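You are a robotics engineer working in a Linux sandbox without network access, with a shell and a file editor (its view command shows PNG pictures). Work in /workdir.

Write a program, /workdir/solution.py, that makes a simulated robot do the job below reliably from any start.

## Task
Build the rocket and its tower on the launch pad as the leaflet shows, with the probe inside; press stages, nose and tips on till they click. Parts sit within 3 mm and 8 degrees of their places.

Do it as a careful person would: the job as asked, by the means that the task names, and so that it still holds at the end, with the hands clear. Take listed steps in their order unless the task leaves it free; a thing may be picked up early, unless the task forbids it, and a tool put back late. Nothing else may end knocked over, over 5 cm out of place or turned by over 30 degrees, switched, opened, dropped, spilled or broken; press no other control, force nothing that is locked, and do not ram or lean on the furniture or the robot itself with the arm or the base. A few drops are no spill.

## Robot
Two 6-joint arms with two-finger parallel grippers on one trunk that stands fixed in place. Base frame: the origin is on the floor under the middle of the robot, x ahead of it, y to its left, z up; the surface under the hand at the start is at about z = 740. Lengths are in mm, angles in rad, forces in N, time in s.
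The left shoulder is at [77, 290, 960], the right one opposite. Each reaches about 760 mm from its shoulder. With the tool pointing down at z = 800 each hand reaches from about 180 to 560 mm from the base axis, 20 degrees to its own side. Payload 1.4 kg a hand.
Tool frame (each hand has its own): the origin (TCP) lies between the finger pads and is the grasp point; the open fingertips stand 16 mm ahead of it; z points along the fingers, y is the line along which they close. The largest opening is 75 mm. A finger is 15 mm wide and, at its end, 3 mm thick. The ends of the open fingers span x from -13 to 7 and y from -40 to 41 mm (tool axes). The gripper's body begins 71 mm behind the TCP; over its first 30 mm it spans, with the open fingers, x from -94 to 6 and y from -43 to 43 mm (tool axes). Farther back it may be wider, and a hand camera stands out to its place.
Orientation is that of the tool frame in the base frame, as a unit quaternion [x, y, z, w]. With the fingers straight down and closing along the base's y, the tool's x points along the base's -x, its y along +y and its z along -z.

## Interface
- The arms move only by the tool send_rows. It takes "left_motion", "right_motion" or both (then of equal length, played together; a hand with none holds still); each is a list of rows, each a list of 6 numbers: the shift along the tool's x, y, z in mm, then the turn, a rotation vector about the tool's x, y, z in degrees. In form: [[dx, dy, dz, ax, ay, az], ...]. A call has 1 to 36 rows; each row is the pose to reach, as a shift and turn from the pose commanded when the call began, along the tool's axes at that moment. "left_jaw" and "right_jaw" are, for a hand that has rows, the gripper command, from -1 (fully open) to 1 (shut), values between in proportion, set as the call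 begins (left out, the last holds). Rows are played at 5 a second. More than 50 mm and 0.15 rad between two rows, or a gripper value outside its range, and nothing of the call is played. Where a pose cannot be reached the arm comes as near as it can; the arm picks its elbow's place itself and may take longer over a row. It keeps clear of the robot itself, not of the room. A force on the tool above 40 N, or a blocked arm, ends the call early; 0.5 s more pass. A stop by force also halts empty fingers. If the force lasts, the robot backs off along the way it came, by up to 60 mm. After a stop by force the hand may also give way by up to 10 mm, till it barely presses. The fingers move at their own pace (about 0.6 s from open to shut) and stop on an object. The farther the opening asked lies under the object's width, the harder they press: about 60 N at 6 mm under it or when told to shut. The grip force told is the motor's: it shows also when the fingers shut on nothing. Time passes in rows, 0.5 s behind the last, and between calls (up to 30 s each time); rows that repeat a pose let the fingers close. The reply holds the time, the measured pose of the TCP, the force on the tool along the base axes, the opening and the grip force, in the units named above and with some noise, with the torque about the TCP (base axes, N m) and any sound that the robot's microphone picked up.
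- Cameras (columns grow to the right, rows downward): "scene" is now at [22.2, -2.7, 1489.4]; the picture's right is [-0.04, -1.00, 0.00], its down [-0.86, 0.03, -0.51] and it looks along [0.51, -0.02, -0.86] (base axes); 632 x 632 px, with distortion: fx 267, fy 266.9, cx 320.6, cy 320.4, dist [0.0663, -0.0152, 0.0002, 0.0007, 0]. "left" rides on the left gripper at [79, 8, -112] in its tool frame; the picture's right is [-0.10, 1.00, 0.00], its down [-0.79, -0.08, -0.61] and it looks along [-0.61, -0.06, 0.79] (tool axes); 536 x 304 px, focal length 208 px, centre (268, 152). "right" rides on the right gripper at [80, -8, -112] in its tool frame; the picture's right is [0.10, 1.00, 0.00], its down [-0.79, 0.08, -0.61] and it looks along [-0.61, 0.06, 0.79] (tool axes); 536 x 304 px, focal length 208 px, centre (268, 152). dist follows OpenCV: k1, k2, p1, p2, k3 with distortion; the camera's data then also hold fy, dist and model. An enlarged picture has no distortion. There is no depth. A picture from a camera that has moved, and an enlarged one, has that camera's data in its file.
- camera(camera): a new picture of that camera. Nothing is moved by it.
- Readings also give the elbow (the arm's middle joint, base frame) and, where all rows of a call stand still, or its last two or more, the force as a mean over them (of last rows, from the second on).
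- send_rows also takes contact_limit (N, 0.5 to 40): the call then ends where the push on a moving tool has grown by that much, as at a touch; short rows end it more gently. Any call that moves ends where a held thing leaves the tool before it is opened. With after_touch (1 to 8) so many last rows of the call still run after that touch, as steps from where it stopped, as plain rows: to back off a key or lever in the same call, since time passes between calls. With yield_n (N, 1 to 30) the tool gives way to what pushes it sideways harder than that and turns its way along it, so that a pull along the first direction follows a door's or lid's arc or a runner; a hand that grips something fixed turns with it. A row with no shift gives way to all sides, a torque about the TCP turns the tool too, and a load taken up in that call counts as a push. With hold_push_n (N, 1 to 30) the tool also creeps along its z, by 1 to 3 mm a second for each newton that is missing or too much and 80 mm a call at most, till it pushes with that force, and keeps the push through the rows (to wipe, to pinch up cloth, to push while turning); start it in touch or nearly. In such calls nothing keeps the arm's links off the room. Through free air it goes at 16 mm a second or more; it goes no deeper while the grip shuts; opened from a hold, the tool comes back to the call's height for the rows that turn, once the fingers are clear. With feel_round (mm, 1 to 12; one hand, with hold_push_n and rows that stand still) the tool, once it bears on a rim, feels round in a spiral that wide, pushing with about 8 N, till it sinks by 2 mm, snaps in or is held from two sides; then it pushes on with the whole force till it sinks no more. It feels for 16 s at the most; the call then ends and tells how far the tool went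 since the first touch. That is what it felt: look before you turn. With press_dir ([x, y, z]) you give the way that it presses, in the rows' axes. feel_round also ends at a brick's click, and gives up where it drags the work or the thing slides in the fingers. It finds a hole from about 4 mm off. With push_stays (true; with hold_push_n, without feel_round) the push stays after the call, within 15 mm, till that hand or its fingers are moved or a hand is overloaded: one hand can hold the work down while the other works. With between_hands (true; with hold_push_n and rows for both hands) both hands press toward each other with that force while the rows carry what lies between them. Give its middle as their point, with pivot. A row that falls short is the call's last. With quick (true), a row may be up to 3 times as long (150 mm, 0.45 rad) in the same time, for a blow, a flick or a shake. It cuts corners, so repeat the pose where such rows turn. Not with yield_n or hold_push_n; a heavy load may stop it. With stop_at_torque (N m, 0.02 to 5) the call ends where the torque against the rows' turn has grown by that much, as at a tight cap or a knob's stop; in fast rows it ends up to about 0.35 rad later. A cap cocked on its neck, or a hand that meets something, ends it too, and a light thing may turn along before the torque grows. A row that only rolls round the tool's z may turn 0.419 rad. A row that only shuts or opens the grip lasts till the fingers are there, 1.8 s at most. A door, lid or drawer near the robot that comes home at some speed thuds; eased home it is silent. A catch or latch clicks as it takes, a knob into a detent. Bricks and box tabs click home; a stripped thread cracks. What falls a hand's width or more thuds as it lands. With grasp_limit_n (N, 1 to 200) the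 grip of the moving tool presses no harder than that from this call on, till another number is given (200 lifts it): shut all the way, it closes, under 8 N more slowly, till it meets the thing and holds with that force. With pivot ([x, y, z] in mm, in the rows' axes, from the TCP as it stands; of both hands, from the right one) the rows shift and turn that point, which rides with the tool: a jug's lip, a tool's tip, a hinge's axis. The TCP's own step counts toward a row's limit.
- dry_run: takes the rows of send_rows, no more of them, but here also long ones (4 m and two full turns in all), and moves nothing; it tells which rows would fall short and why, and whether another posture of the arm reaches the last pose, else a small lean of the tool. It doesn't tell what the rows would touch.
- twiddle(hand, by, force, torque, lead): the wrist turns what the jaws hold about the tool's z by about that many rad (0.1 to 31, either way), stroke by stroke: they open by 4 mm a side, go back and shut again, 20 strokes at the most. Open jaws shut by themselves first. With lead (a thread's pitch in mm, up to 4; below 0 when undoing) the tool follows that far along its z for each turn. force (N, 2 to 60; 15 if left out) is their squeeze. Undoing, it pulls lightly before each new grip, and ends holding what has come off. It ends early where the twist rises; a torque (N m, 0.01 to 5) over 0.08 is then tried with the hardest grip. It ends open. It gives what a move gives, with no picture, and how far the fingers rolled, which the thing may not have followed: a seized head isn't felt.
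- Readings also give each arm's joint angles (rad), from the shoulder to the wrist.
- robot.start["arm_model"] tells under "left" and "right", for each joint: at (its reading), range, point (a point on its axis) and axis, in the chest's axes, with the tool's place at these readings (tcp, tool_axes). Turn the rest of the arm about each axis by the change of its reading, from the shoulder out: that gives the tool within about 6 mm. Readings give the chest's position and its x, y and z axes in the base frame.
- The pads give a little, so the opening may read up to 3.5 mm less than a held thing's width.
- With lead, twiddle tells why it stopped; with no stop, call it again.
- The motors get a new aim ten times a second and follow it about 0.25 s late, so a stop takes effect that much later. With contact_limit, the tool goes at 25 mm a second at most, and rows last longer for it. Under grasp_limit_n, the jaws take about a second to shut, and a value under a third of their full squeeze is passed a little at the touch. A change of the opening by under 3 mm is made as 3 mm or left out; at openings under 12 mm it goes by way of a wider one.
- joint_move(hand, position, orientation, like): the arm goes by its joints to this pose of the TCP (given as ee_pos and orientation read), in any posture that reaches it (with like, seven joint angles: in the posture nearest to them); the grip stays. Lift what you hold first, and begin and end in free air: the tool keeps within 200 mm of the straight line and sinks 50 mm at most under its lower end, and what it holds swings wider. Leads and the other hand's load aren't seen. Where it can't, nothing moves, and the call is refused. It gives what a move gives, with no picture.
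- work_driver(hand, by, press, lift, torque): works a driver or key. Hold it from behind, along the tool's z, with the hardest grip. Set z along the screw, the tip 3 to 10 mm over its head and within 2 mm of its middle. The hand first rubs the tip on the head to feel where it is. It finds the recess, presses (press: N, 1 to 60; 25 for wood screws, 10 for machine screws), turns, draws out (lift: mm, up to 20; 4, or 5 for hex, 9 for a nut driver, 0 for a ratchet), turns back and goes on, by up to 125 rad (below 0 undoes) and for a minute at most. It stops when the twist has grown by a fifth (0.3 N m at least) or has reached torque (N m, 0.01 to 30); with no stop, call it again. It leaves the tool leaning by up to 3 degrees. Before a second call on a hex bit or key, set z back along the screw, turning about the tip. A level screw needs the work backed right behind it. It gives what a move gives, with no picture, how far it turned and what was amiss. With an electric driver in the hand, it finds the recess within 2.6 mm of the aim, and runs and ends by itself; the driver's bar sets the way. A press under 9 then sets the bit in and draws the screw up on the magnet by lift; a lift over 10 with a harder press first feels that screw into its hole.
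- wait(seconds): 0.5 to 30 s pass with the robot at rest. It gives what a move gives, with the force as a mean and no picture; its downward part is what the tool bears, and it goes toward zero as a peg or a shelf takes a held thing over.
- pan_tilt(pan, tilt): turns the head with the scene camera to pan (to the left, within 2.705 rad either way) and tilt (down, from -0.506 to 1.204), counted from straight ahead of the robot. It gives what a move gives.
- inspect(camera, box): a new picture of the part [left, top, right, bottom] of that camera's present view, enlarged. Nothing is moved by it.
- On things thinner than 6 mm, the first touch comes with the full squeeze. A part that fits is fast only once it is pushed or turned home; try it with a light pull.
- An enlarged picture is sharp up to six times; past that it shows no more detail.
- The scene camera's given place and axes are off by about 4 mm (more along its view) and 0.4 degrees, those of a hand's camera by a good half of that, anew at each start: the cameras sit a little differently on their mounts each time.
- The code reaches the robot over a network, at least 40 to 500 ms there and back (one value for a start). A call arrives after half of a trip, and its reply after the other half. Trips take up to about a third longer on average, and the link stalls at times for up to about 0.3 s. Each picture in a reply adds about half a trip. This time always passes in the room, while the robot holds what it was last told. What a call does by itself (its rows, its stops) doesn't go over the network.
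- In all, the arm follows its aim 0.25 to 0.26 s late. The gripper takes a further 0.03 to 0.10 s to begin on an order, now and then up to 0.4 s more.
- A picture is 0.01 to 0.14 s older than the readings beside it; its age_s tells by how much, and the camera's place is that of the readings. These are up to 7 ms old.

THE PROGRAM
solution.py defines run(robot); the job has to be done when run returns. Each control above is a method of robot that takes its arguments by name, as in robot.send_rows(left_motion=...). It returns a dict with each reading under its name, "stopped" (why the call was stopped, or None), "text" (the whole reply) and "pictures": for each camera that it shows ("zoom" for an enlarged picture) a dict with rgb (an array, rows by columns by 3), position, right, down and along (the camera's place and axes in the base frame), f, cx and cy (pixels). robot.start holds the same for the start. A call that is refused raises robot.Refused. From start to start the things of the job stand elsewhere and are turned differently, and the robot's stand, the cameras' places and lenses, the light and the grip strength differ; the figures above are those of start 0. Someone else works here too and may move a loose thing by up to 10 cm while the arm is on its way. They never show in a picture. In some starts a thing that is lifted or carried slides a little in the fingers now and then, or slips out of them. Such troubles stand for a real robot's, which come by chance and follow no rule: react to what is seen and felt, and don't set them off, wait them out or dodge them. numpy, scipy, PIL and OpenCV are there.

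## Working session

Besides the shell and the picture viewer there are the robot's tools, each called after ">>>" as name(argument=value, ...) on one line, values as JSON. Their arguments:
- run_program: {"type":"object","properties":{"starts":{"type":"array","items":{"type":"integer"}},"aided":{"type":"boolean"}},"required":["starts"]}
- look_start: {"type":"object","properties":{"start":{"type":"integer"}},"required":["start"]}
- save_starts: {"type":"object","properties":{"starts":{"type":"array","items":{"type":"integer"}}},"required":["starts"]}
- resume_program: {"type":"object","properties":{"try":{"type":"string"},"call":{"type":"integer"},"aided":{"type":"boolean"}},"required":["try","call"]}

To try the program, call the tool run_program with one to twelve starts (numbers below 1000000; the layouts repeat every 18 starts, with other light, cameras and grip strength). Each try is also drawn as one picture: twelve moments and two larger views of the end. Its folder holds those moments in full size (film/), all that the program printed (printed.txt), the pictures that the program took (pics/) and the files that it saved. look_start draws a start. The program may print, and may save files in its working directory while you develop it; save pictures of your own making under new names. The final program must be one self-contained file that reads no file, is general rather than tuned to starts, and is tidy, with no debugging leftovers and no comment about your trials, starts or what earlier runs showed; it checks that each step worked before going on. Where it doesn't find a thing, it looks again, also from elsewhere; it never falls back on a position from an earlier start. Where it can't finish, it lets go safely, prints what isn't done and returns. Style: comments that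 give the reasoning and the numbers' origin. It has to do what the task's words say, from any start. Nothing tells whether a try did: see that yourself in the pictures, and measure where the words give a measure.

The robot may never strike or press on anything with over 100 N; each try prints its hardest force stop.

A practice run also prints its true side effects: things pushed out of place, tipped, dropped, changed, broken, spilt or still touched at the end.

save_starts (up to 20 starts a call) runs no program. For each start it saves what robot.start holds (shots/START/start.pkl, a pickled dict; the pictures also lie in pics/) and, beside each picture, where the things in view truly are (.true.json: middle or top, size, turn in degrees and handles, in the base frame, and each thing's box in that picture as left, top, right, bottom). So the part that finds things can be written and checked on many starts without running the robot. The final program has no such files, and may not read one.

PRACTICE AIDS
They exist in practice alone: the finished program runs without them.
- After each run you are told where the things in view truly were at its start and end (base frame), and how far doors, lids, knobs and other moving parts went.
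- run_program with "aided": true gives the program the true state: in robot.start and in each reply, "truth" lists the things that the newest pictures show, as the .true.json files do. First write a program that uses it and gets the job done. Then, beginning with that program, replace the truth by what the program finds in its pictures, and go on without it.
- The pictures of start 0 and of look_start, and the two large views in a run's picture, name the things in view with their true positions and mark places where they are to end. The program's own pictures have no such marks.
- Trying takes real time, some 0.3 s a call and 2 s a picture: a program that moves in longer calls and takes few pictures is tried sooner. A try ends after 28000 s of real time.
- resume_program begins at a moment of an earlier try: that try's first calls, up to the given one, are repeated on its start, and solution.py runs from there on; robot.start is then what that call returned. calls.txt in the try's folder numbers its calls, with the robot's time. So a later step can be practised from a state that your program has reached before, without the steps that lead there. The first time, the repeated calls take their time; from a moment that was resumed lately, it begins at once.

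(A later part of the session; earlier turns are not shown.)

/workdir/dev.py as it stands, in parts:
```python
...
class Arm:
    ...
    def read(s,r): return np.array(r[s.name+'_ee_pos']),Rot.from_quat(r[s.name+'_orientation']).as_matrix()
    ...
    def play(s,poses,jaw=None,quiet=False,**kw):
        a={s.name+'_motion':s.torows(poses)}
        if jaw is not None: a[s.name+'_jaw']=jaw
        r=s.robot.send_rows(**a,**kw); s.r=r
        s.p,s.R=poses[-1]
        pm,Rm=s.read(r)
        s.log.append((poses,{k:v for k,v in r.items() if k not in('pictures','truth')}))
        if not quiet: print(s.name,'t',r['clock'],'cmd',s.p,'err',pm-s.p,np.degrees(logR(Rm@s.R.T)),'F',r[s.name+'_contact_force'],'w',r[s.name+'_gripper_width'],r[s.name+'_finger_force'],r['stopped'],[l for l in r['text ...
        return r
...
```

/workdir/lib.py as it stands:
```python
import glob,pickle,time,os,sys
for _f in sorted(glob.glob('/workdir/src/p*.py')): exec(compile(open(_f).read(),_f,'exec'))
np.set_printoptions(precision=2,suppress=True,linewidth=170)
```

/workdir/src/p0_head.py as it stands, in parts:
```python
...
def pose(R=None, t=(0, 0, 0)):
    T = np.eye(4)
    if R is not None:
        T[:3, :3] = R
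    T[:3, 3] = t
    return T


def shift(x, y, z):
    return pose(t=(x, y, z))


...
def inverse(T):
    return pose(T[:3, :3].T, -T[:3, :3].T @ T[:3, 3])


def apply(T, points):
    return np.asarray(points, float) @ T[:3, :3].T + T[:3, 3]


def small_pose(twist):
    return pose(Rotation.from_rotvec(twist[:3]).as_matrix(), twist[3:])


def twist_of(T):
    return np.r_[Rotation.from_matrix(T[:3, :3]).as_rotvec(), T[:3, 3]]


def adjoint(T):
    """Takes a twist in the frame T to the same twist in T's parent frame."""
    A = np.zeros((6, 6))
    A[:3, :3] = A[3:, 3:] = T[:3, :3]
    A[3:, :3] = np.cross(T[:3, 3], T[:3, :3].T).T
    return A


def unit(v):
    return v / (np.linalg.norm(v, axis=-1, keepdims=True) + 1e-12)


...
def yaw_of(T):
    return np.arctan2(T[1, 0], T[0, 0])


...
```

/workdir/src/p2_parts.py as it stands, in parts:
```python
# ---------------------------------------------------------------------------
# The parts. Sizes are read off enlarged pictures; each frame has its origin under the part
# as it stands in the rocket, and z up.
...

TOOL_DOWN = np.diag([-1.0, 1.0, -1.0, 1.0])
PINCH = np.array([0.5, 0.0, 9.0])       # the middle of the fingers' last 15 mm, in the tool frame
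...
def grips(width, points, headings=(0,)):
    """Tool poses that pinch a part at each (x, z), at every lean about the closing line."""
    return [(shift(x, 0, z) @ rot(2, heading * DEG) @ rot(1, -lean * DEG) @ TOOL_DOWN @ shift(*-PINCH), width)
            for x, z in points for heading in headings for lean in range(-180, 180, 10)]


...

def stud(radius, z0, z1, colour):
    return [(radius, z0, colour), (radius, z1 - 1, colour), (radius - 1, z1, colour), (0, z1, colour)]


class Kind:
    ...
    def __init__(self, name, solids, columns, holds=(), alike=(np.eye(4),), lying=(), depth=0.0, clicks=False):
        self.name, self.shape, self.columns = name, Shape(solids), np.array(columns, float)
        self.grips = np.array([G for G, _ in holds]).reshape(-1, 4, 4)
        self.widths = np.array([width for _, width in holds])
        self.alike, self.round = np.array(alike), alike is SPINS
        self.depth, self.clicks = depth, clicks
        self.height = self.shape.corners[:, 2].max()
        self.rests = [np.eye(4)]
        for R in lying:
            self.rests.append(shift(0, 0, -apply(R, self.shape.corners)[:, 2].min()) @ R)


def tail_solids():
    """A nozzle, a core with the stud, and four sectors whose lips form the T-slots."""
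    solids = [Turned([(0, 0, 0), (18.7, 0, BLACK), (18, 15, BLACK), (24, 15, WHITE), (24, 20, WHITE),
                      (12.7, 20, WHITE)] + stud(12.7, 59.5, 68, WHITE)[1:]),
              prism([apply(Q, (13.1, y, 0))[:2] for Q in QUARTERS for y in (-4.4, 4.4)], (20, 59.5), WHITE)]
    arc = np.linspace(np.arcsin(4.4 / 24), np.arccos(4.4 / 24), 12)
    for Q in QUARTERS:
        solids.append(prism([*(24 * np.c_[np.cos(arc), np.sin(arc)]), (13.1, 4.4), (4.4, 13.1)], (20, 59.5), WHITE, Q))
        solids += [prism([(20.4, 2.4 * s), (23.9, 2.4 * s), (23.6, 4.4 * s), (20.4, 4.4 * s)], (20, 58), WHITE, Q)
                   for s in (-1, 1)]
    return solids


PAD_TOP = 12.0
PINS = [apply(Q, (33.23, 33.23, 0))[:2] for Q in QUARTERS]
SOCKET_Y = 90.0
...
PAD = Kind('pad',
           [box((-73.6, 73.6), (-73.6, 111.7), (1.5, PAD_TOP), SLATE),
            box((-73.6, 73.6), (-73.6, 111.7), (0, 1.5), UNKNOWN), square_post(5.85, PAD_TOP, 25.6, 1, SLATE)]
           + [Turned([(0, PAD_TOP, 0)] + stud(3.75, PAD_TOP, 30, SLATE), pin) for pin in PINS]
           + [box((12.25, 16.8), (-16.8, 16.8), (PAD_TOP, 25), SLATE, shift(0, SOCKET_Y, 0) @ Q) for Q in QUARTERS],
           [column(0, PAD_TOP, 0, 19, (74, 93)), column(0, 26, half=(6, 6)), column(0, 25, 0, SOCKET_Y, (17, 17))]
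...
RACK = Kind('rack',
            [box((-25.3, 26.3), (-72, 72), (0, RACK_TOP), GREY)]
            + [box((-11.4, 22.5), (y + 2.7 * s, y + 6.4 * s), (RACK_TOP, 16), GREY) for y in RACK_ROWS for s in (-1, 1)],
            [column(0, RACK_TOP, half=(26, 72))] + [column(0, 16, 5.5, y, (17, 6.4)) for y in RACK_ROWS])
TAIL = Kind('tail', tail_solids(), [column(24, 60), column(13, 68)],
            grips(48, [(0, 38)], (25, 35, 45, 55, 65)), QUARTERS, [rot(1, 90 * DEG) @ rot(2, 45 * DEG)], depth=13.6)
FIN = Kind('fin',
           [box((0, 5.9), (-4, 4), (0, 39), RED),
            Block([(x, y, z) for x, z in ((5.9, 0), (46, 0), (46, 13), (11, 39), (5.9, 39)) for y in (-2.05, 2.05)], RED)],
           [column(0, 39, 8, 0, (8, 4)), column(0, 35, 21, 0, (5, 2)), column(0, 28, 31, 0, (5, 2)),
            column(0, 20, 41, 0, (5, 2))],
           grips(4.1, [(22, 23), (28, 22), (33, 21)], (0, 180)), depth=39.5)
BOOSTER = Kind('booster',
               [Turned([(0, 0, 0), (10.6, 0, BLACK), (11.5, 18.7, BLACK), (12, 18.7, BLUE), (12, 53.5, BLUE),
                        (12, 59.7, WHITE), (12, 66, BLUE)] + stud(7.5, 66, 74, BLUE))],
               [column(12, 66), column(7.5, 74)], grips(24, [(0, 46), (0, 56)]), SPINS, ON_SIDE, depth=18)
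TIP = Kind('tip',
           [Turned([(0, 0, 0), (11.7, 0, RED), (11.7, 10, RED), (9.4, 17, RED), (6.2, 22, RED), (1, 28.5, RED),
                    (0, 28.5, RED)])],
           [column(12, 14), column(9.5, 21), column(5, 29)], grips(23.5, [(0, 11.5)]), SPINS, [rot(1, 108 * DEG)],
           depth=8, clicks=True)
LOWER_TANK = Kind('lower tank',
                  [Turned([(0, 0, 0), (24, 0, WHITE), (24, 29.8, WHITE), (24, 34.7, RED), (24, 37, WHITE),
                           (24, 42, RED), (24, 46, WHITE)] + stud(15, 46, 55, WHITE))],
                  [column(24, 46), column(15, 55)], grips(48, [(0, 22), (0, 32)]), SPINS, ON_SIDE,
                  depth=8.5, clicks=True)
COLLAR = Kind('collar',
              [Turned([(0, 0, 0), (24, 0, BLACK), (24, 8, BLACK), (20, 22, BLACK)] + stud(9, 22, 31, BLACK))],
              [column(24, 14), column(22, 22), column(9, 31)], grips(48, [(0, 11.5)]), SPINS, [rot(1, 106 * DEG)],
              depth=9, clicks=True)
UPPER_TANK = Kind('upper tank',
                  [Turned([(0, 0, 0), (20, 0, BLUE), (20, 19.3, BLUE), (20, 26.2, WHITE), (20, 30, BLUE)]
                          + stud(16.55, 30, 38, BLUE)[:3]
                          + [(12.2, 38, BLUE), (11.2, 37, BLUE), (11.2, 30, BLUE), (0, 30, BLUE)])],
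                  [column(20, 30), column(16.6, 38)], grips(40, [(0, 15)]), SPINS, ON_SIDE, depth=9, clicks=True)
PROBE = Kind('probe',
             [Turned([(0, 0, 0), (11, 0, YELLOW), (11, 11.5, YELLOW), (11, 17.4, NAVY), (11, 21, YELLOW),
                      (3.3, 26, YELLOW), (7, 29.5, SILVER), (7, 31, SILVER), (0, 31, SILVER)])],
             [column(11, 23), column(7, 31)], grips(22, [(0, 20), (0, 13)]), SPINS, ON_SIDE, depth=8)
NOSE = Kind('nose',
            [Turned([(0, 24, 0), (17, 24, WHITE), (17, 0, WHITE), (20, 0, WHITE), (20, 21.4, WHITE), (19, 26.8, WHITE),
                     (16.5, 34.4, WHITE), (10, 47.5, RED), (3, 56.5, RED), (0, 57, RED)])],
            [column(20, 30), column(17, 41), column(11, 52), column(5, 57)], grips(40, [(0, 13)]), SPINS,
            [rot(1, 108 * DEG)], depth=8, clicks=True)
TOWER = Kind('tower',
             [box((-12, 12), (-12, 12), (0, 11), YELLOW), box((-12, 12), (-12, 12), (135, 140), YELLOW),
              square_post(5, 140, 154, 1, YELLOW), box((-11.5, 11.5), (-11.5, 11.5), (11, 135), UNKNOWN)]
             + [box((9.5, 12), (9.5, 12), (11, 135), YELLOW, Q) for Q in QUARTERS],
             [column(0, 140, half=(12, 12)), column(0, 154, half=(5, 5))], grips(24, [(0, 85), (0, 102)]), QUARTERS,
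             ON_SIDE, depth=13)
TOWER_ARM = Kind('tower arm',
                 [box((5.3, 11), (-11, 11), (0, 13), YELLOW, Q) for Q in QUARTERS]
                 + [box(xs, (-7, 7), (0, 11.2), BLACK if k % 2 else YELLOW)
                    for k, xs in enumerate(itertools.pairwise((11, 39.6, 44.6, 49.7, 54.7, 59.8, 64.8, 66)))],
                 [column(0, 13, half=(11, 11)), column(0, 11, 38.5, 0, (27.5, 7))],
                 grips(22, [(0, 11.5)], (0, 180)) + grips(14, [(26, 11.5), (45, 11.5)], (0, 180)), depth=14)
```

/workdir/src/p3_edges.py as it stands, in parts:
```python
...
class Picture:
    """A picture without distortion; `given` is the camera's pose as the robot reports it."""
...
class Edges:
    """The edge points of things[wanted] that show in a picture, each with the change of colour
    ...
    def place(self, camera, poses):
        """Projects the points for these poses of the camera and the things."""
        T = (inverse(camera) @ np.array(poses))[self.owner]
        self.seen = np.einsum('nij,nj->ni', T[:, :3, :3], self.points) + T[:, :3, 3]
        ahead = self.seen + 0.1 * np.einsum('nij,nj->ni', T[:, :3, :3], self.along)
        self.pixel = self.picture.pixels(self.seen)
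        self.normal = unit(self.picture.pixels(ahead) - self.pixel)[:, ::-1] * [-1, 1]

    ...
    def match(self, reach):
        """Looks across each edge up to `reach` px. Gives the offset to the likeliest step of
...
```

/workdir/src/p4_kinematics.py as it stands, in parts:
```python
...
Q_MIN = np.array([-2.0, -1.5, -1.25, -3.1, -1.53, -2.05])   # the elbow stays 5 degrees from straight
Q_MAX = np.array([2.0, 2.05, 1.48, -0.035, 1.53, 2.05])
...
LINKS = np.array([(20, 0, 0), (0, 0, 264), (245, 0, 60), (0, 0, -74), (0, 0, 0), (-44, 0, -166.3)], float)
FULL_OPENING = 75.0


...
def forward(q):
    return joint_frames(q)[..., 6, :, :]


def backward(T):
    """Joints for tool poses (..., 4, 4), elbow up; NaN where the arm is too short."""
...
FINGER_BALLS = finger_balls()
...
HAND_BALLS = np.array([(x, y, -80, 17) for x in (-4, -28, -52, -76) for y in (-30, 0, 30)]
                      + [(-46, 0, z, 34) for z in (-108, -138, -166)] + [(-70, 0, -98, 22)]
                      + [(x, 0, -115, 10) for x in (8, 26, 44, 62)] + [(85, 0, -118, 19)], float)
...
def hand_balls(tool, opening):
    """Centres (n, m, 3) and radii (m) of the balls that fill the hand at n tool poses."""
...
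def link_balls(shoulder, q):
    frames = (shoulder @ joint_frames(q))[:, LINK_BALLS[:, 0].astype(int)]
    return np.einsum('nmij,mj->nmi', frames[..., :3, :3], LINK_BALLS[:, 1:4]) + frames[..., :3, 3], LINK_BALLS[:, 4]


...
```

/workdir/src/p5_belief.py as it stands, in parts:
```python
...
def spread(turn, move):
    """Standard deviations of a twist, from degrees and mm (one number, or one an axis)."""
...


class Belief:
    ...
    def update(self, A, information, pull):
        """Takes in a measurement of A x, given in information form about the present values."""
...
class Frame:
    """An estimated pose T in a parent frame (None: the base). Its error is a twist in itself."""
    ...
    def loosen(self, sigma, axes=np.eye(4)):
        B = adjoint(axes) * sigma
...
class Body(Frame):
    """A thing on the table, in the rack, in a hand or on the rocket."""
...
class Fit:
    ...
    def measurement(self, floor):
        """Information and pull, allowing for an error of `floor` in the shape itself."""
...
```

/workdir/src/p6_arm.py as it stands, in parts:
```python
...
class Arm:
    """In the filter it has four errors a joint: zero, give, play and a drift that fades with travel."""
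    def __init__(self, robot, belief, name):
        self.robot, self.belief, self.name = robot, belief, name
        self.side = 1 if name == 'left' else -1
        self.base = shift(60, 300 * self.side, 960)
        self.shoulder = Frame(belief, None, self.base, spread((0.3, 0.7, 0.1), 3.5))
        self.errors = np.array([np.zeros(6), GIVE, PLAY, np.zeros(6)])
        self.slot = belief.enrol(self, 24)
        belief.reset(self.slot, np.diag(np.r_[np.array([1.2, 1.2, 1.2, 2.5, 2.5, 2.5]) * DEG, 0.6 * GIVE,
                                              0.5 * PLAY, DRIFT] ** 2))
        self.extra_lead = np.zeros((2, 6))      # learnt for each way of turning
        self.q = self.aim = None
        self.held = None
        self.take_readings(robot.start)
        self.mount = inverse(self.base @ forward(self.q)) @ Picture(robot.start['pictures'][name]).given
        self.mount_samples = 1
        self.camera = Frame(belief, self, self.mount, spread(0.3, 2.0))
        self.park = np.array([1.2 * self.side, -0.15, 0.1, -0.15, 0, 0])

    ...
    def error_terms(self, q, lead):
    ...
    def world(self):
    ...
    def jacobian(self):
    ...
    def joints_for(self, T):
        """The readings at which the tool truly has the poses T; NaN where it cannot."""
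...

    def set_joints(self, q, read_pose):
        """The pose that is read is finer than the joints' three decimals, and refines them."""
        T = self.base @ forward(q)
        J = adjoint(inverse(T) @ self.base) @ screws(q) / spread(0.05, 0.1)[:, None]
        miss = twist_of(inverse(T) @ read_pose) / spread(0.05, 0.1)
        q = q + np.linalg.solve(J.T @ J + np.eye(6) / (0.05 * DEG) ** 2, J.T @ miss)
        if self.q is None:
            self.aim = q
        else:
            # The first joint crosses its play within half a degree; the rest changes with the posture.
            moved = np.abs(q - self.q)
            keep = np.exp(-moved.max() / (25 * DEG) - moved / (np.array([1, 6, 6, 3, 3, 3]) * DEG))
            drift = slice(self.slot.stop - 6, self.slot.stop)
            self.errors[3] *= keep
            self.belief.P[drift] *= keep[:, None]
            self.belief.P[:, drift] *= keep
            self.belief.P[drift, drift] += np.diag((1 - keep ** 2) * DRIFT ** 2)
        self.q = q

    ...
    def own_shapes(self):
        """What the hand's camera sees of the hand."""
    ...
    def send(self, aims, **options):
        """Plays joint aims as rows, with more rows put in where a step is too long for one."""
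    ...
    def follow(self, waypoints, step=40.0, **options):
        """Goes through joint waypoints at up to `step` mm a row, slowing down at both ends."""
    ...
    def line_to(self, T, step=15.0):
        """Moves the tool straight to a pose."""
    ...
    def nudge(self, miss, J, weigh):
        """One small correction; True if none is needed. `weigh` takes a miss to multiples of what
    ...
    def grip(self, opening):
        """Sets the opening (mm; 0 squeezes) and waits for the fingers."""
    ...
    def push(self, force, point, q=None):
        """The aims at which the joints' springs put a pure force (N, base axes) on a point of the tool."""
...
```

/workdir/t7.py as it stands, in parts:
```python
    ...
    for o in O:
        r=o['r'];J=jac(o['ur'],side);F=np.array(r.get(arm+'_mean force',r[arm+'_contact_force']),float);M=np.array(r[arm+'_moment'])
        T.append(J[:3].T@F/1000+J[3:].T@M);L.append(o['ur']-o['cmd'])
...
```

```bash
cd /workdir && git init -q 2>/dev/null; mv src/p4_kinematics.py src/p2_kinematics.py && mv src/p2_parts.py src/p4_parts.py && python3 - <<'E'
s=open('/workdir/src/p4_parts.py').read()
a=s.index("TOOL_DOWN =");b=s.index("SPINS =")
head=s[a:b];s=s[:a]+s[b:]
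s=s.replace('''        self.grips = np.array([G for G, _ in holds]).reshape(-1, 4, 4)
        self.widths = np.array([width for _, width in holds])
''','''        holds = [(G, width) for G, width in holds if self.fits_in_hand(G, width)]
        self.grips = np.array([G for G, _ in holds]).reshape(-1, 4, 4)
        self.widths = np.array([width for _, width in holds])
''')
s=s.replace('''            self.rests.append(shift(0, 0, -apply(R, self.shape.corners)[:, 2].min()) @ R)
''','''            self.rests.append(shift(0, 0, -apply(R, self.shape.corners)[:, 2].min()) @ R)

    def fits_in_hand(self, G, width):
        """Do only the fingers' inner faces touch the part?"""
        centres, radii = hand_balls(G[None], width + 1)
        gaps = distances(centres[0], self.room(np.eye(4))) - radii
        return ((gaps > np.where(np.arange(len(radii)) < 2 * len(FINGER_BALLS), 0, 5)) | (centres[0, :, 2] < -radii - 5)).all()

    def room(self, T):
        """The columns that it fills at a pose, as (x, y, yaw, half length, half width, radius, top)."""
        if T[2, 2] > 0.97:
            c = self.columns
            return np.c_[apply(T, c[:, [0, 1, 5]])[:, :2], np.full(len(c), yaw_of(T)), c[:, 2:5], c[:, 5] + T[2, 3]]
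        heading = np.arctan2(T[1, 2], T[0, 2])
        corners = apply(rot(2, -heading) @ T, self.shape.corners)
        low, high = corners.min(0), corners.max(0)
        return np.array([[*apply(rot(2, heading), (low + high) / 2)[:2], heading, *(high - low)[:2] / 2, 0, high[2]]])
''')
s=s.replace('''def stud(''','''def distances(points, room):
    """From each point (..., 3) to the nearest of some columns."""
    x, y, yaw, half_x, half_y, radius, top = room.astype(np.float32).T
    px, py, pz = np.moveaxis(points.astype(np.float32), -1, 0)[..., None]
    dx, dy, c, s = px - x, py - y, np.cos(yaw), np.sin(yaw)
    a, b = np.maximum(np.abs(c * dx + s * dy) - half_x, 0), np.maximum(np.abs(c * dy - s * dx) - half_y, 0)
    a, b = np.maximum(np.sqrt(a * a + b * b) - radius, 0), np.maximum(pz - top, 0)
    return np.sqrt((a * a + b * b).min(-1, initial=1e8))


def stud(''',1)
open('/workdir/src/p4_parts.py','w').write(s)
k=open('/workdir/src/p2_kinematics.py').read()
k=k.replace("FULL_OPENING = 75.0\n","FULL_OPENING = 75.0\n"+head)
open('/workdir/src/p2_kinematics.py','w').write(k)
E
cat > src/p7_plan.py <<'E'
# ---------------------------------------------------------------------------
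# Planning: which hand, which grip, and where to put a part down if one grip cannot do it all.
# Everything stands on the table, so a hand that is clear at a pose is clear straight above it too.
# ---------------------------------------------------------------------------

FINGER_GAP = 5.0        # mm of air on each side of a part that the open fingers need at the least
MOVE_COST = 6.0         # an extra put-down counts as much as a tight and stretched grip
# Safety margins (mm) grow from the fingertips, whose place is known best, toward the arm.
HAND_MARGINS = np.r_[np.tile(0.8 + 0.04 * (16 - FINGER_BALLS[:, 2]), 2), np.full(len(HAND_BALLS), 5.0)]
BALL_GROUPS = [HAND_MARGINS < 1.4, (HAND_MARGINS >= 1.4) & (HAND_MARGINS < 5), HAND_MARGINS >= 5]


def clearances(centres, radii, room):
    """Air (n, m) round balls (n, m, 3): over the table and from the columns near them."""
    air = centres[..., 2] - TABLE_Z
    if len(centres):
        low, high = centres.min((0, 1)), centres.max((0, 1))
        reach = room[:, 3:6].sum(1)[:, None] + radii.max() + 30
        near = room[((room[:, :2] > low[:2] - reach) & (room[:, :2] < high[:2] + reach)).all(1)
                    & (room[:, 6] > (centres[..., 2] - radii).min() - 30)]
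        for k in range(0, len(centres), 64):
            air[k:k + 64] = np.minimum(air[k:k + 64], distances(centres[k:k + 64], near))
    return air - radii


def posture_cost(q):
    """Rises toward the joints' ends, where a correction or a push has no room."""
    room = np.minimum(q - Q_MIN, Q_MAX - q) - [0.05, 0.05, 0.03, 0.08, 0.06, 0.08]
    cost = (np.exp(-np.maximum(room, 0) / [0.1, 0.1, 0.22, 0.12, 0.15, 0.1]) * [2, 2, 4, 3, 3, 2]).sum(-1)
    return np.where((room > 0).all(-1), cost + 0.4 * q[..., 4] ** 2, np.inf)


def hand_cost(tools, openings, room):
    centres, radii = hand_balls(tools, openings)
    air = clearances(centres, radii + HAND_MARGINS, room)
    least = np.array([air[:, group].min(1) for group in BALL_GROUPS])
    return np.where((least > 0).all(0), (2.5 * np.exp(-np.maximum(least, 0) / [[2], [3], [8]])).sum(0), np.inf)


def grip_costs(arms, kind, T, room, rise):
    """For a part at T: the cost (arm, grip) of holding it there and up to `rise` mm higher,
    and which of its like turns gives that cost."""
    tools = T @ kind.alike[:, None] @ kind.grips
    lean = np.arctan2(-tools[..., 2, 0], -tools[..., 2, 2])
    level = np.abs(tools[..., 2, 1])
    # The hand's camera sees a part and what is under it best at a lean of about 25 degrees.
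    base = ((lean - 25 * DEG) / (35 * DEG)) ** 2 + 8 * level
    possible = (level < 0.2) & (lean > -55 * DEG) & (lean < 101 * DEG)
    costs = np.full((len(arms),) + base.shape, np.inf)
    for cost, arm in zip(costs, arms):
        q = arm.joints_for(tools[possible])
        with np.errstate(invalid='ignore'):
            c = base[possible] + np.maximum(posture_cost(q),
                                            0.7 * posture_cost(arm.joints_for(shift(0, 0, rise) @ tools[possible])))
        ok = np.isfinite(c)
        if ok.any():
            openings = np.broadcast_to(kind.widths, base.shape)[possible][ok] + 2 * FINGER_GAP
            c[ok] += hand_cost(tools[possible][ok], openings, room)
            ok = np.isfinite(c)
            c[ok] += np.where(clearances(*link_balls(arm.base, q[ok]), room).min(1) > 12, 0, np.inf)
        cost[possible] = c
    return costs.min(1), costs.argmin(1)


class Station:
    """A pose at which a part may be taken or left, with the cost of each grip there. Where the
    fingers cannot follow it all the way (a fin), it is let go `short` of the pose."""

    def __init__(self, arms, kind, T, room, rise=25.0, shorts=(0.0,)):
        self.T = T
        found = [grip_costs(arms, kind, shift(0, 0, short) @ T, room, rise - short) for short in shorts]
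        costs = np.array([cost + short / 8 for (cost, _), short in zip(found, shorts)])
        best = costs.argmin(0)
        self.cost, self.short = costs.min(0), np.array(shorts)[best]
        self.turn = np.take_along_axis(np.array([turn for _, turn in found]), best[None], 0)[0]


def best_move(start, end):
    cost = start.cost + end.cost
    return cost.min(), np.unravel_index(cost.argmin(), cost.shape)


def best_route(start, end, between):
    """The cheapest chain of stations, by way of at most two of those that `between()` gives."""
    best = best_move(start, end)[0], [start, end]
    if best[0] < MOVE_COST + 6:
        return best
    stations = between()
    if not stations:
        return best
    costs = np.array([s.cost.ravel() for s in stations])
    there = (costs + start.cost.ravel()).min(1) + MOVE_COST
    onward = (costs + end.cost.ravel()).min(1)
    across = np.array([(costs + c).min(1) for c in costs]) + MOVE_COST
    k = (there + onward).argmin()
    two = there[:, None] + across + onward
    i, j = np.unravel_index(two.argmin(), two.shape)
    return min(best, (there[k] + onward[k], [start, stations[k], end]),
               (two[i, j], [start, stations[i], stations[j], end]), key=lambda route: route[0])


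def travel_path(arm, goal, room, load):
    """Joint waypoints from where the arm is to the joints `goal`: straight if that is clear,
    else by way of poses higher up and nearer to the shoulder. `load` are balls in the tool frame."""
    def retreats(q):
        T = arm.base @ forward(q)
        inward = unit(arm.base[:2, 3] - T[:2, 3])
        found = [q]
        for up, back in ((35, 0), (70, 10), (110, 0), (110, 50), (170, 30), (170, 110), (240, 90), (240, 190)):
            higher = backward(inverse(arm.base) @ shift(*inward * back, up) @ T)
            if np.isfinite(higher).all():
                found.append(np.clip(higher, Q_MIN, Q_MAX))
        return found

    def cost(a, b):
        n = int(np.abs(b - a) @ [500, 500, 400, 250, 180, 130] / 30) + 2
        q = np.linspace(a, b, n)
        tools = arm.base @ forward(q) @ arm.calibration(a)
        air = [clearances(*hand_balls(tools, arm.opening), room).min(1),
               clearances(*link_balls(arm.base, q), room).min(1)]
        if len(load):
            air.append(clearances(load[:, :3] @ tools[:, :3, :3].transpose(0, 2, 1) + tools[:, None, :3, 3],
                                  load[:, 3], room).min(1))
        air = np.min(air, 0)
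        # The tool trails its rows by centimetres when it is fast: 30 mm of air are wanted on the way.
        return 30 * np.abs(b - a) @ [1, 1, 1, 0.4, 0.3, 0.2] + (np.maximum(30 - air, 0) ** 2 / 30 + 200 * (air < 3)).sum()

    ups, downs = retreats(arm.q), retreats(goal)
    leave, arrive = [cost(arm.q, q) for q in ups], [cost(q, goal) for q in downs]
    best = np.inf, None
    for bound, i, j in sorted((leave[i] + arrive[j] + 30 * np.abs(a - b) @ [1, 1, 1, 0.4, 0.3, 0.2], i, j)
                              for i, a in enumerate(ups) for j, b in enumerate(downs)):
        if bound < best[0]:
            total = leave[i] + arrive[j] + cost(ups[i], downs[j])
            if total < best[0]:
                best = total, [ups[i], downs[j], goal]
    return best[1]


E
python3 - <<'E'
s=open('/workdir/src/p6_arm.py').read()
s=s.replace('''    def set_joints(self''','''    def calibration(self, q):
        """The true tool in the frame of the tool as it is read at the joints q."""
        return (inverse(self.base @ forward(q)) @ self.shoulder.world()
                @ forward(q + (self.errors * self.error_terms(q, 0 * q)).sum(0)))

    def set_joints(self''')
open('/workdir/src/p6_arm.py','w').write(s)
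E
cat > src/p9_job.py <<'E'
# ---------------------------------------------------------------------------
# The job
# ---------------------------------------------------------------------------

ON_TABLE = spread((0.02, 0.02, 4), (3, 3, 0.1))
IN_HAND = spread((0.7, 1.5, 0.7), 1.0)          # along the tool's axes
IN_SEAT = spread((0.5, 0.5, 1.0), (0.25, 0.25, 0.4))
SHAPE_ERROR = spread(0.15, 0.1)


class Job:
    def __init__(self, robot):
        self.robot, self.belief, self.rng = robot, Belief(), np.random.default_rng(0)
        self.arms = [Arm(robot, self.belief, name) for name in ('left', 'right')]
        self.scene = Frame(self.belief, None, Picture(robot.start['pictures']['scene']).given, spread(0.4, 4.0))
        self.bodies = []
        self.clutter = np.zeros((0, 7))

    def add(self, kind, T, sigma, parent=None):
        self.bodies.append(Body(self.belief, kind, parent, T, sigma))
        return self.bodies[-1]

    def room(self, without=None):
        return np.vstack([b.kind.room(b.world()) for b in self.bodies if b is not without] + [self.clutter])

    # -- looking --

    def things(self, arm):
        return [(b.kind.shape, b.world()) for b in self.bodies] + (arm.own_shapes() if arm else [])

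    def fit(self, picture, camera, arm, moving, frame):
        pivot = frame.world()
        A = adjoint(inverse(pivot)) @ (frame.jacobian() - camera.jacobian())
        return A, Fit(picture, camera.world(), self.things(arm), moving, pivot, A @ self.belief.P @ A.T, self.rng)

    def observe(self, picture, camera, arm=None):
        """Measures each body that shows. Gives those that were met where they were expected."""
        seen = []
        for i, body in sorted(enumerate(self.bodies), key=lambda item: item[1].parent is arm):
            A, fit = self.fit(picture, camera, arm, [i], body)
            if fit.share > 0.45 and fit.surprise < 5:
                self.belief.update(A, *fit.measurement(SHAPE_ERROR))
                body.doubts = 0
                seen.append(body)
            elif fit.count > 30 and fit.share < 0.3:
                body.doubts += 1
            body.last = (fit.count, fit.share, fit.surprise if fit.count else 0)  # dev
        DEV.observed(self, picture, camera, arm)  # dev
        return seen

    def look(self, arm, points=None):
        """Takes a picture from the hand, enlarged on some points, and measures all in it."""
        box = None
        if points is not None:
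            view = arm.view
            pixels = np.clip(view.pixels(apply(inverse(arm.camera.world()), points)), 0, view.size)
            middle = (pixels.min(0) + pixels.max(0)) / 2
            half = view.size * np.clip(((np.ptp(pixels, axis=0) + 24) / view.size).max(), 0.25, 1) / 2
            middle = np.clip(middle, half, view.size - half)
            box = [int(round(v)) for v in (*(middle - half), *(middle + half))]
        return self.observe(arm.picture(box), arm.camera, arm)

    def calibrate(self, arm):
        """The hand's camera is degrees off at first: all bodies together show by how much."""
        pad = self.bodies[0].world()[:3, 3]
        for heading, lean, turn in ((0, 25, 0), (35, 15, 0), (-35, 30, 0)):
            toward = np.arctan2(*(pad - arm.base[:3, 3])[1::-1]) + heading * DEG
            T = shift(*pad[:2], TABLE_Z + 215) @ rot(2, toward) @ shift(-110, 0, 0) @ rot(1, -lean * DEG) @ TOOL_DOWN
            q = arm.joints_for(T)
            if not np.isfinite(q).all():
                continue
            self.travel(arm, np.clip(q, Q_MIN, Q_MAX))
            picture = arm.picture()
            camera = arm.camera.world()
            A = -adjoint(inverse(camera)) @ arm.camera.jacobian()
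            fit = Fit(picture, camera, self.things(arm), range(len(self.bodies)), camera, A @ self.belief.P @ A.T, self.rng)
            DEV.log('calibrate', arm.name, fit.count, fit.share, fit.twist / spread(1, 1))  # dev
            if fit.share > 0.25:
                self.belief.update(A, *fit.measurement(spread(0.3, 2.0)))
                self.observe(picture, arm.camera, arm)

    # -- moving --

    def travel(self, arm, q, **options):
        for other in self.arms:
            if other is not arm and np.abs(other.q - other.park).max() > 0.1:
                other.follow(travel_path(other, other.park, self.room(other.held), self.load(other)))
        arm.follow(travel_path(arm, q, self.room(arm.held), self.load(arm)), **options)

    def load(self, arm):
        """Balls in the tool frame that cover what the hand holds."""
        if arm.held is None:
            return np.zeros((0, 4))
        corners = arm.held.kind.shape.corners
        corners = corners[::len(corners) // 60 + 1]
        return np.c_[apply(arm.held.T, corners), np.full(len(corners), 2.0)]

    def outline(self, body):
        return apply(body.world(), body.kind.shape.corners)

    def pick(self, arm, body, G, width):
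        """Takes a body with the tool at G in the body's frame."""
        kind = body.kind
        room = self.room(body)
        gap = next((gap for gap in (13, 10, 7.5) if width + 2 * gap <= FULL_OPENING
                    and hand_cost((body.world() @ G)[None], width + 2 * gap + 3, room)[0] < np.inf), FINGER_GAP)
        over = self.outline(body)[:, 2].max() - apply(body.world() @ G, PINCH)[2] + 10
        self.travel(arm, arm.joints_for(shift(0, 0, over + 15) @ body.world() @ G),
                    **{arm.name + '_jaw': 1 - 2 * (width + 2 * gap) / FULL_OPENING})
        body.loosen(spread(0, (1, 1, 0)))
        if body not in self.look(arm, self.outline(body)):
            return False
        arm.line_to(shift(0, 0, 1) @ body.world() @ G)
        self.look(arm, self.outline(body))
        axes = (body.world() @ G)[:3, :3].T
        weigh = np.zeros((7, 6))
        weigh[:3, :3], weigh[3:6, 3:], weigh[6, 5] = axes / (np.array([[2], [3], [2]]) * DEG), axes / [[3], [1.5], [3]], 1 / 1.5
        for k in range(6):
            miss = arm.miss(body.world() @ G, PINCH)
            DEV.log('  pick miss', miss[0] / spread(1, 1))  # dev
            if arm.nudge(*miss, weigh):
                break
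        arm.grip(0)
        DEV.log('  gripped', arm.opening, arm.reply[arm.name + '_finger_force'])  # dev
        # The pads centre the part and square it up; its place and turn in their plane stay as they were.
        off = twist_of(shift(*-PINCH) @ inverse(arm.world()) @ body.world() @ G @ shift(*PINCH)) * [0, 1, 0, 1, 0, 1]
        body.put(arm, shift(*PINCH) @ small_pose(off) @ shift(*-PINCH) @ inverse(G), IN_HAND, G @ shift(*PINCH))
        arm.held, arm.grasp = body, G
        arm.line_to(shift(0, 0, 25) @ arm.world())
        before = body.T
        seen = self.look(arm, self.outline(body))
        DEV.log('  lifted', body in seen, twist_of(inverse(G) @ inverse(before) @ body.T @ G) / spread(1, 1), arm.opening)  # dev
        return body in seen

    def insert(self, arm, body, host, place, short):
        kind = body.kind
        foot = np.array([3.0 if kind is FIN else 0, 0, 0])

        def tool_at(height):
            return host.world() @ shift(0, 0, height) @ place @ inverse(body.T)

        def level():
            off = inverse(host.world() @ place) @ body.world()
            DEV.log('    level', apply(off, foot) - foot, twist_of(off)[:3] / DEG, 'F', arm.reply[arm.name + '_contact_force'], DEV.sounds(arm))  # dev
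            return apply(off, foot)[2]

        def look():
            around = apply(host.world() @ place, kind.shape.corners - [0, 0, 25])
            return self.look(arm, np.vstack([self.outline(body), around[around[:, 2] > TABLE_Z]]))

        self.travel(arm, arm.joints_for(tool_at(kind.depth + 22)))
        body.loosen(0.3 * IN_HAND, arm.grasp @ shift(*PINCH))
        self.look(arm)
        look()
        arm.line_to(tool_at(kind.depth + 6), 8.0)
        look()
        fresh = True
        for k in range(14):
            point = apply(body.T, foot)
            miss, J = arm.miss(tool_at(kind.depth), point)
            drop = J[:, 1] / -J[5, 1]        # what the shoulder alone does for each mm down
            sideways = np.eye(6) + np.outer(drop, np.eye(6)[5])
            weigh = sideways / spread((0.9, 0.9, 30 if kind.round else 1.0), (0.5, 0.5, 1))[:, None]
            weigh[5, 5] = 1 / 2.5
            DEV.log('  hover', (sideways @ miss / spread(1, 1))[:5], -miss[5], fresh)  # dev
            if arm.nudge(miss - 4 * drop, J, weigh):
                if fresh:
                    break
                look()
                fresh = True
            else:
                fresh = False
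        gap = -miss[5]
        arm.follow([arm.q + np.eye(6)[1] * (gap + 4) / -J[5, 1]], 4.0)
        look()
        level()
        down = -host.world()[:3, 2]
        for force in DEV.forces(kind):
            h = level()
            q = arm.joints_for(tool_at(max(h - 6, short)))
            q = arm.q + q - arm.joints_for(tool_at(h))
            goal = arm.push(force * down, apply(body.T, foot), q)
            arm.send(list(np.linspace(arm.aim, goal, 4)[1:]) + [goal])
            DEV.log('   force', force)  # dev
            body.loosen(0.3 * IN_HAND, arm.grasp @ shift(*PINCH))
            look()
        h = level()
        arm.send(list(np.linspace(arm.aim, arm.q, 4)[1:]))
        arm.send([arm.q])
        body.put(host, shift(0, 0, h) @ place, IN_SEAT * [2, 2, 2, 2, 2, 5])
        body.built, arm.held = True, None
        arm.grip(arm.opening + 2 * FINGER_GAP + 2)
        arm.line_to(shift(0, 0, self.outline(body)[:, 2].max() - apply(arm.world(), PINCH)[2] + 25) @ arm.world())
        look()
        level()


E
python3 - <<'E'
s=open('/workdir/src/p6_arm.py').read()
s=s.replace('''        self.mount = inverse(self.base @ forward(self.q)) @ Picture(robot.start['pictures'][name]).given
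''','''        self.view = Picture(robot.start['pictures'][name])
        self.mount = inverse(self.base @ forward(self.q)) @ self.view.given
''')
open('/workdir/src/p6_arm.py','w').write(s)
E
cat > hooks.py <<'E'
import pickle,time,os
from PIL import Image
class Dev:
    n=0;t0=time.time();f=None;save=True
    def log(s,*a):
        if s.f is None: s.f=open('log.txt','w');np.set_printoptions(precision=2,suppress=True,linewidth=190)
        print(*[round(x,2) if isinstance(x,(float,np.floating)) else x for x in a],file=s.f,flush=True)
    def sounds(s,arm): return [l for l in arm.reply['text'].split('\n') if not l.startswith(('left','right','chest','head','clock','truth'))]
    def forces(s,kind): return [4,4,4,6,10]+([15,20,28] if kind.clicks else [])+([6]*4 if kind is FIN else [])
    def observed(s,job,pic,camera,arm):
        s.n+=1
        s.log('      pic',s.n,' '.join('%s:%d/%.2f/%.1f'%(b.kind.name[:5],*b.last) for b in job.bodies if b.last[0]))
        if not s.save: return
        th=job.things(arm);E=Edges(pic,camera.world(),th,range(len(th)))
        im=pic.rgb.astype('u1').copy()
        if len(E.pixel):
            off,st=E.match(2.5)
            for p,o,t in zip(E.pixel,off,st): cv2.circle(im,tuple(np.round(p*4).astype(int)),2,(0,255,0) if t>.2 and abs(o)<1.3 else (255,0,255),-1,cv2.LINE_AA,2)
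        cv2.putText(im,str(s.n),(4,16),0,.5,(0,255,255))
        os.makedirs('ov',exist_ok=True);Image.fromarray(im).save('ov/%03d.jpg'%s.n,quality=88)
DEV=Dev()
E
cat > mk2.sh <<'E'
#!/bin/bash
cd /workdir; cat src/p*.py hooks.py $1 > solution.py; python3 -m py_compile solution.py
E
chmod +x mk2.sh; python3 - <<'E'
import pickle
from lib import *
views,objs,D,sc=pickle.load(open('tmp/v1.pkl','rb'))
pickle.dump([(o[0],shift(-4.3,-1.1,0)@o[1]) for o in objs],open('tmp/objs0.pkl','wb'))
for k in (TAIL,FIN,BOOSTER,TIP,NOSE,TOWER,TOWER_ARM): print(k.name,len(k.grips))
E
cat > body.py <<'E'
def run(robot):
    job=Job(robot)
    K=dict(pad=PAD,tail=TAIL,lower=LOWER_TANK,collar=COLLAR,upper=UPPER_TANK,probe=PROBE,tower=TOWER,arm=TOWER_ARM,nose=NOSE,rack=RACK,booster=BOOSTER,fin=FIN,tip=TIP)
    for n,T in pickle.load(open('/workdir/tmp/objs0.pkl','rb')): job.add(K[n],T,spread((.02,.02,0.01 if K[n].round else 1),(1,1,.1)))
    job.clutter=np.array([[770,0,0,30,400,0,1050.]])
    for arm in job.arms: job.calibrate(arm)
    pad=job.bodies[0];get=lambda k:[b for b in job.bodies if b.kind is k and not b.built]
    def do(b,host,place):
        room=job.room(b);k=b.kind
        a=Station(job.arms,k,b.world(),room,50);e=Station(job.arms,k,host.world()@place,room,k.depth+25,(0,6,12,18) if k is FIN else (0,))
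        c,(i,g)=best_move(a,e);arm=job.arms[i]
        DEV.log('==',k.name,c,arm.name,'lean',np.degrees(np.arctan2(-k.grips[g][2,0],-k.grips[g][2,2])),'short',e.short[i,g],round(time.time()-DEV.t0))
        if not np.isfinite(c): return
        if not job.pick(arm,b,k.alike[a.turn[i,g]]@k.grips[g],k.widths[g]): raise SystemExit
        job.insert(arm,b,host,place@k.alike[e.turn[i,g]]@inverse(k.alike[a.turn[i,g]]),e.short[i,g])
    tail=get(TAIL)[0];do(tail,pad,shift(0,0,12))
    do(get(FIN)[0],tail,inverse(pose(tail.T[:3,:3]))@shift(13.8,0,20))
    bo=get(BOOSTER)[-1];do(bo,pad,shift(*PINS[2],12))
    do(get(TIP)[0],bo,shift(0,0,66))
    do(get(LOWER_TANK)[0],tail,shift(0,0,59.5))
    job.travel(job.arms[0],job.arms[0].park)
E
./mk2.sh body.py
```

```text
tail 180
fin 68
booster 72
tip 36
nose 36
tower 57
tower arm 163
```

>>> run_program(starts=[0], aided=true)

```text
start 0: the program ran to its end; ended at 295 s after 234 calls; force stops 0; side effects: none; picture: runs/012_start0/film.png
truly, at the start (base frame, mm): rocket tail middle [321.0, 264.0, 774.0], turned -50.0 degrees; rocket fin middle [381.0, 17.0, 766.0], turned -15.0 degrees; rocket fin middle [372.0, -18.0, 766.0], turned -15.0 degrees; rocket fin middle [363.0, -53.0, 766.0], turned -15.0 degrees; rocket fin middle [354.0, -88.0, 766.0], turned -15.0 degrees; space probe middle [571.0, 192.0, 755.0], turned 36.0 degrees; side booster middle [638.0, -51.0, 777.0], turned 109.0 degrees; side booster middle [394.0, -323.0, 777.0], turned -126.0 degrees; side booster middle [360.0, -242.0, 777.0], turned 161.0 degrees; side booster middle [346.0, -148.0, 777.0], turned -145.0 degrees; launch tower middle [558.0, 149.0, 817.0], turned -85.0 degrees; tower arm middle [683.0, 4.0, 746.0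], turned 11.0 degrees; lower tank middle [483.0, 416.0, 767.0], turned 57.0 degrees; tapered collar middle [440.0, 100.0, 755.0], turned -103.0 degrees; upper tank middle [342.0, 87.0, 759.0], turned -152.0 degrees; nose cone middle [682.0, 130.0, 758.0], turned -60.0 degrees
truly, at the end (base frame, mm): rocket tail middle [510.0, -69.0, 787.0], turned 0.0 degrees; rocket fin middle [380.0, 16.0, 766.0], turned -14.0 degrees; rocket fin middle [371.0, -19.0, 766.0], turned -14.0 degrees; rocket fin middle [362.0, -54.0, 766.0], turned -14.0 degrees; rocket fin middle [546.0, -68.0, 791.0], turned 0.0 degrees; space probe middle [571.0, 192.0, 755.0], turned 36.0 degrees; side booster middle [638.0, -51.0, 777.0], turned 109.0 degrees; side booster middle [394.0, -323.0, 777.0], turned -126.0 degrees; side booster middle [360.0, -242.0, 777.0], turned 161.0 degrees; side booster middle [477.0, -102.0, 790.0], turned 168.0 degrees; launch tower middle [558.0, 149.0, 817.0], turned -85.0 degrees; tower arm middle [683.0, 4.0, 746.0], turned 11.0 degrees; lower tank middle [510.0, -69.0, 840.0], turned -33.0 degrees; tapered collar middle [440.0, 100.0, 755.0], turned -103.0 degrees; upper tank middle [342.0, 87.0, 759.0], turned -152.0 degrees; nose cone middle [682.0, 130.0, 758.0], turned -60.0 degrees
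```

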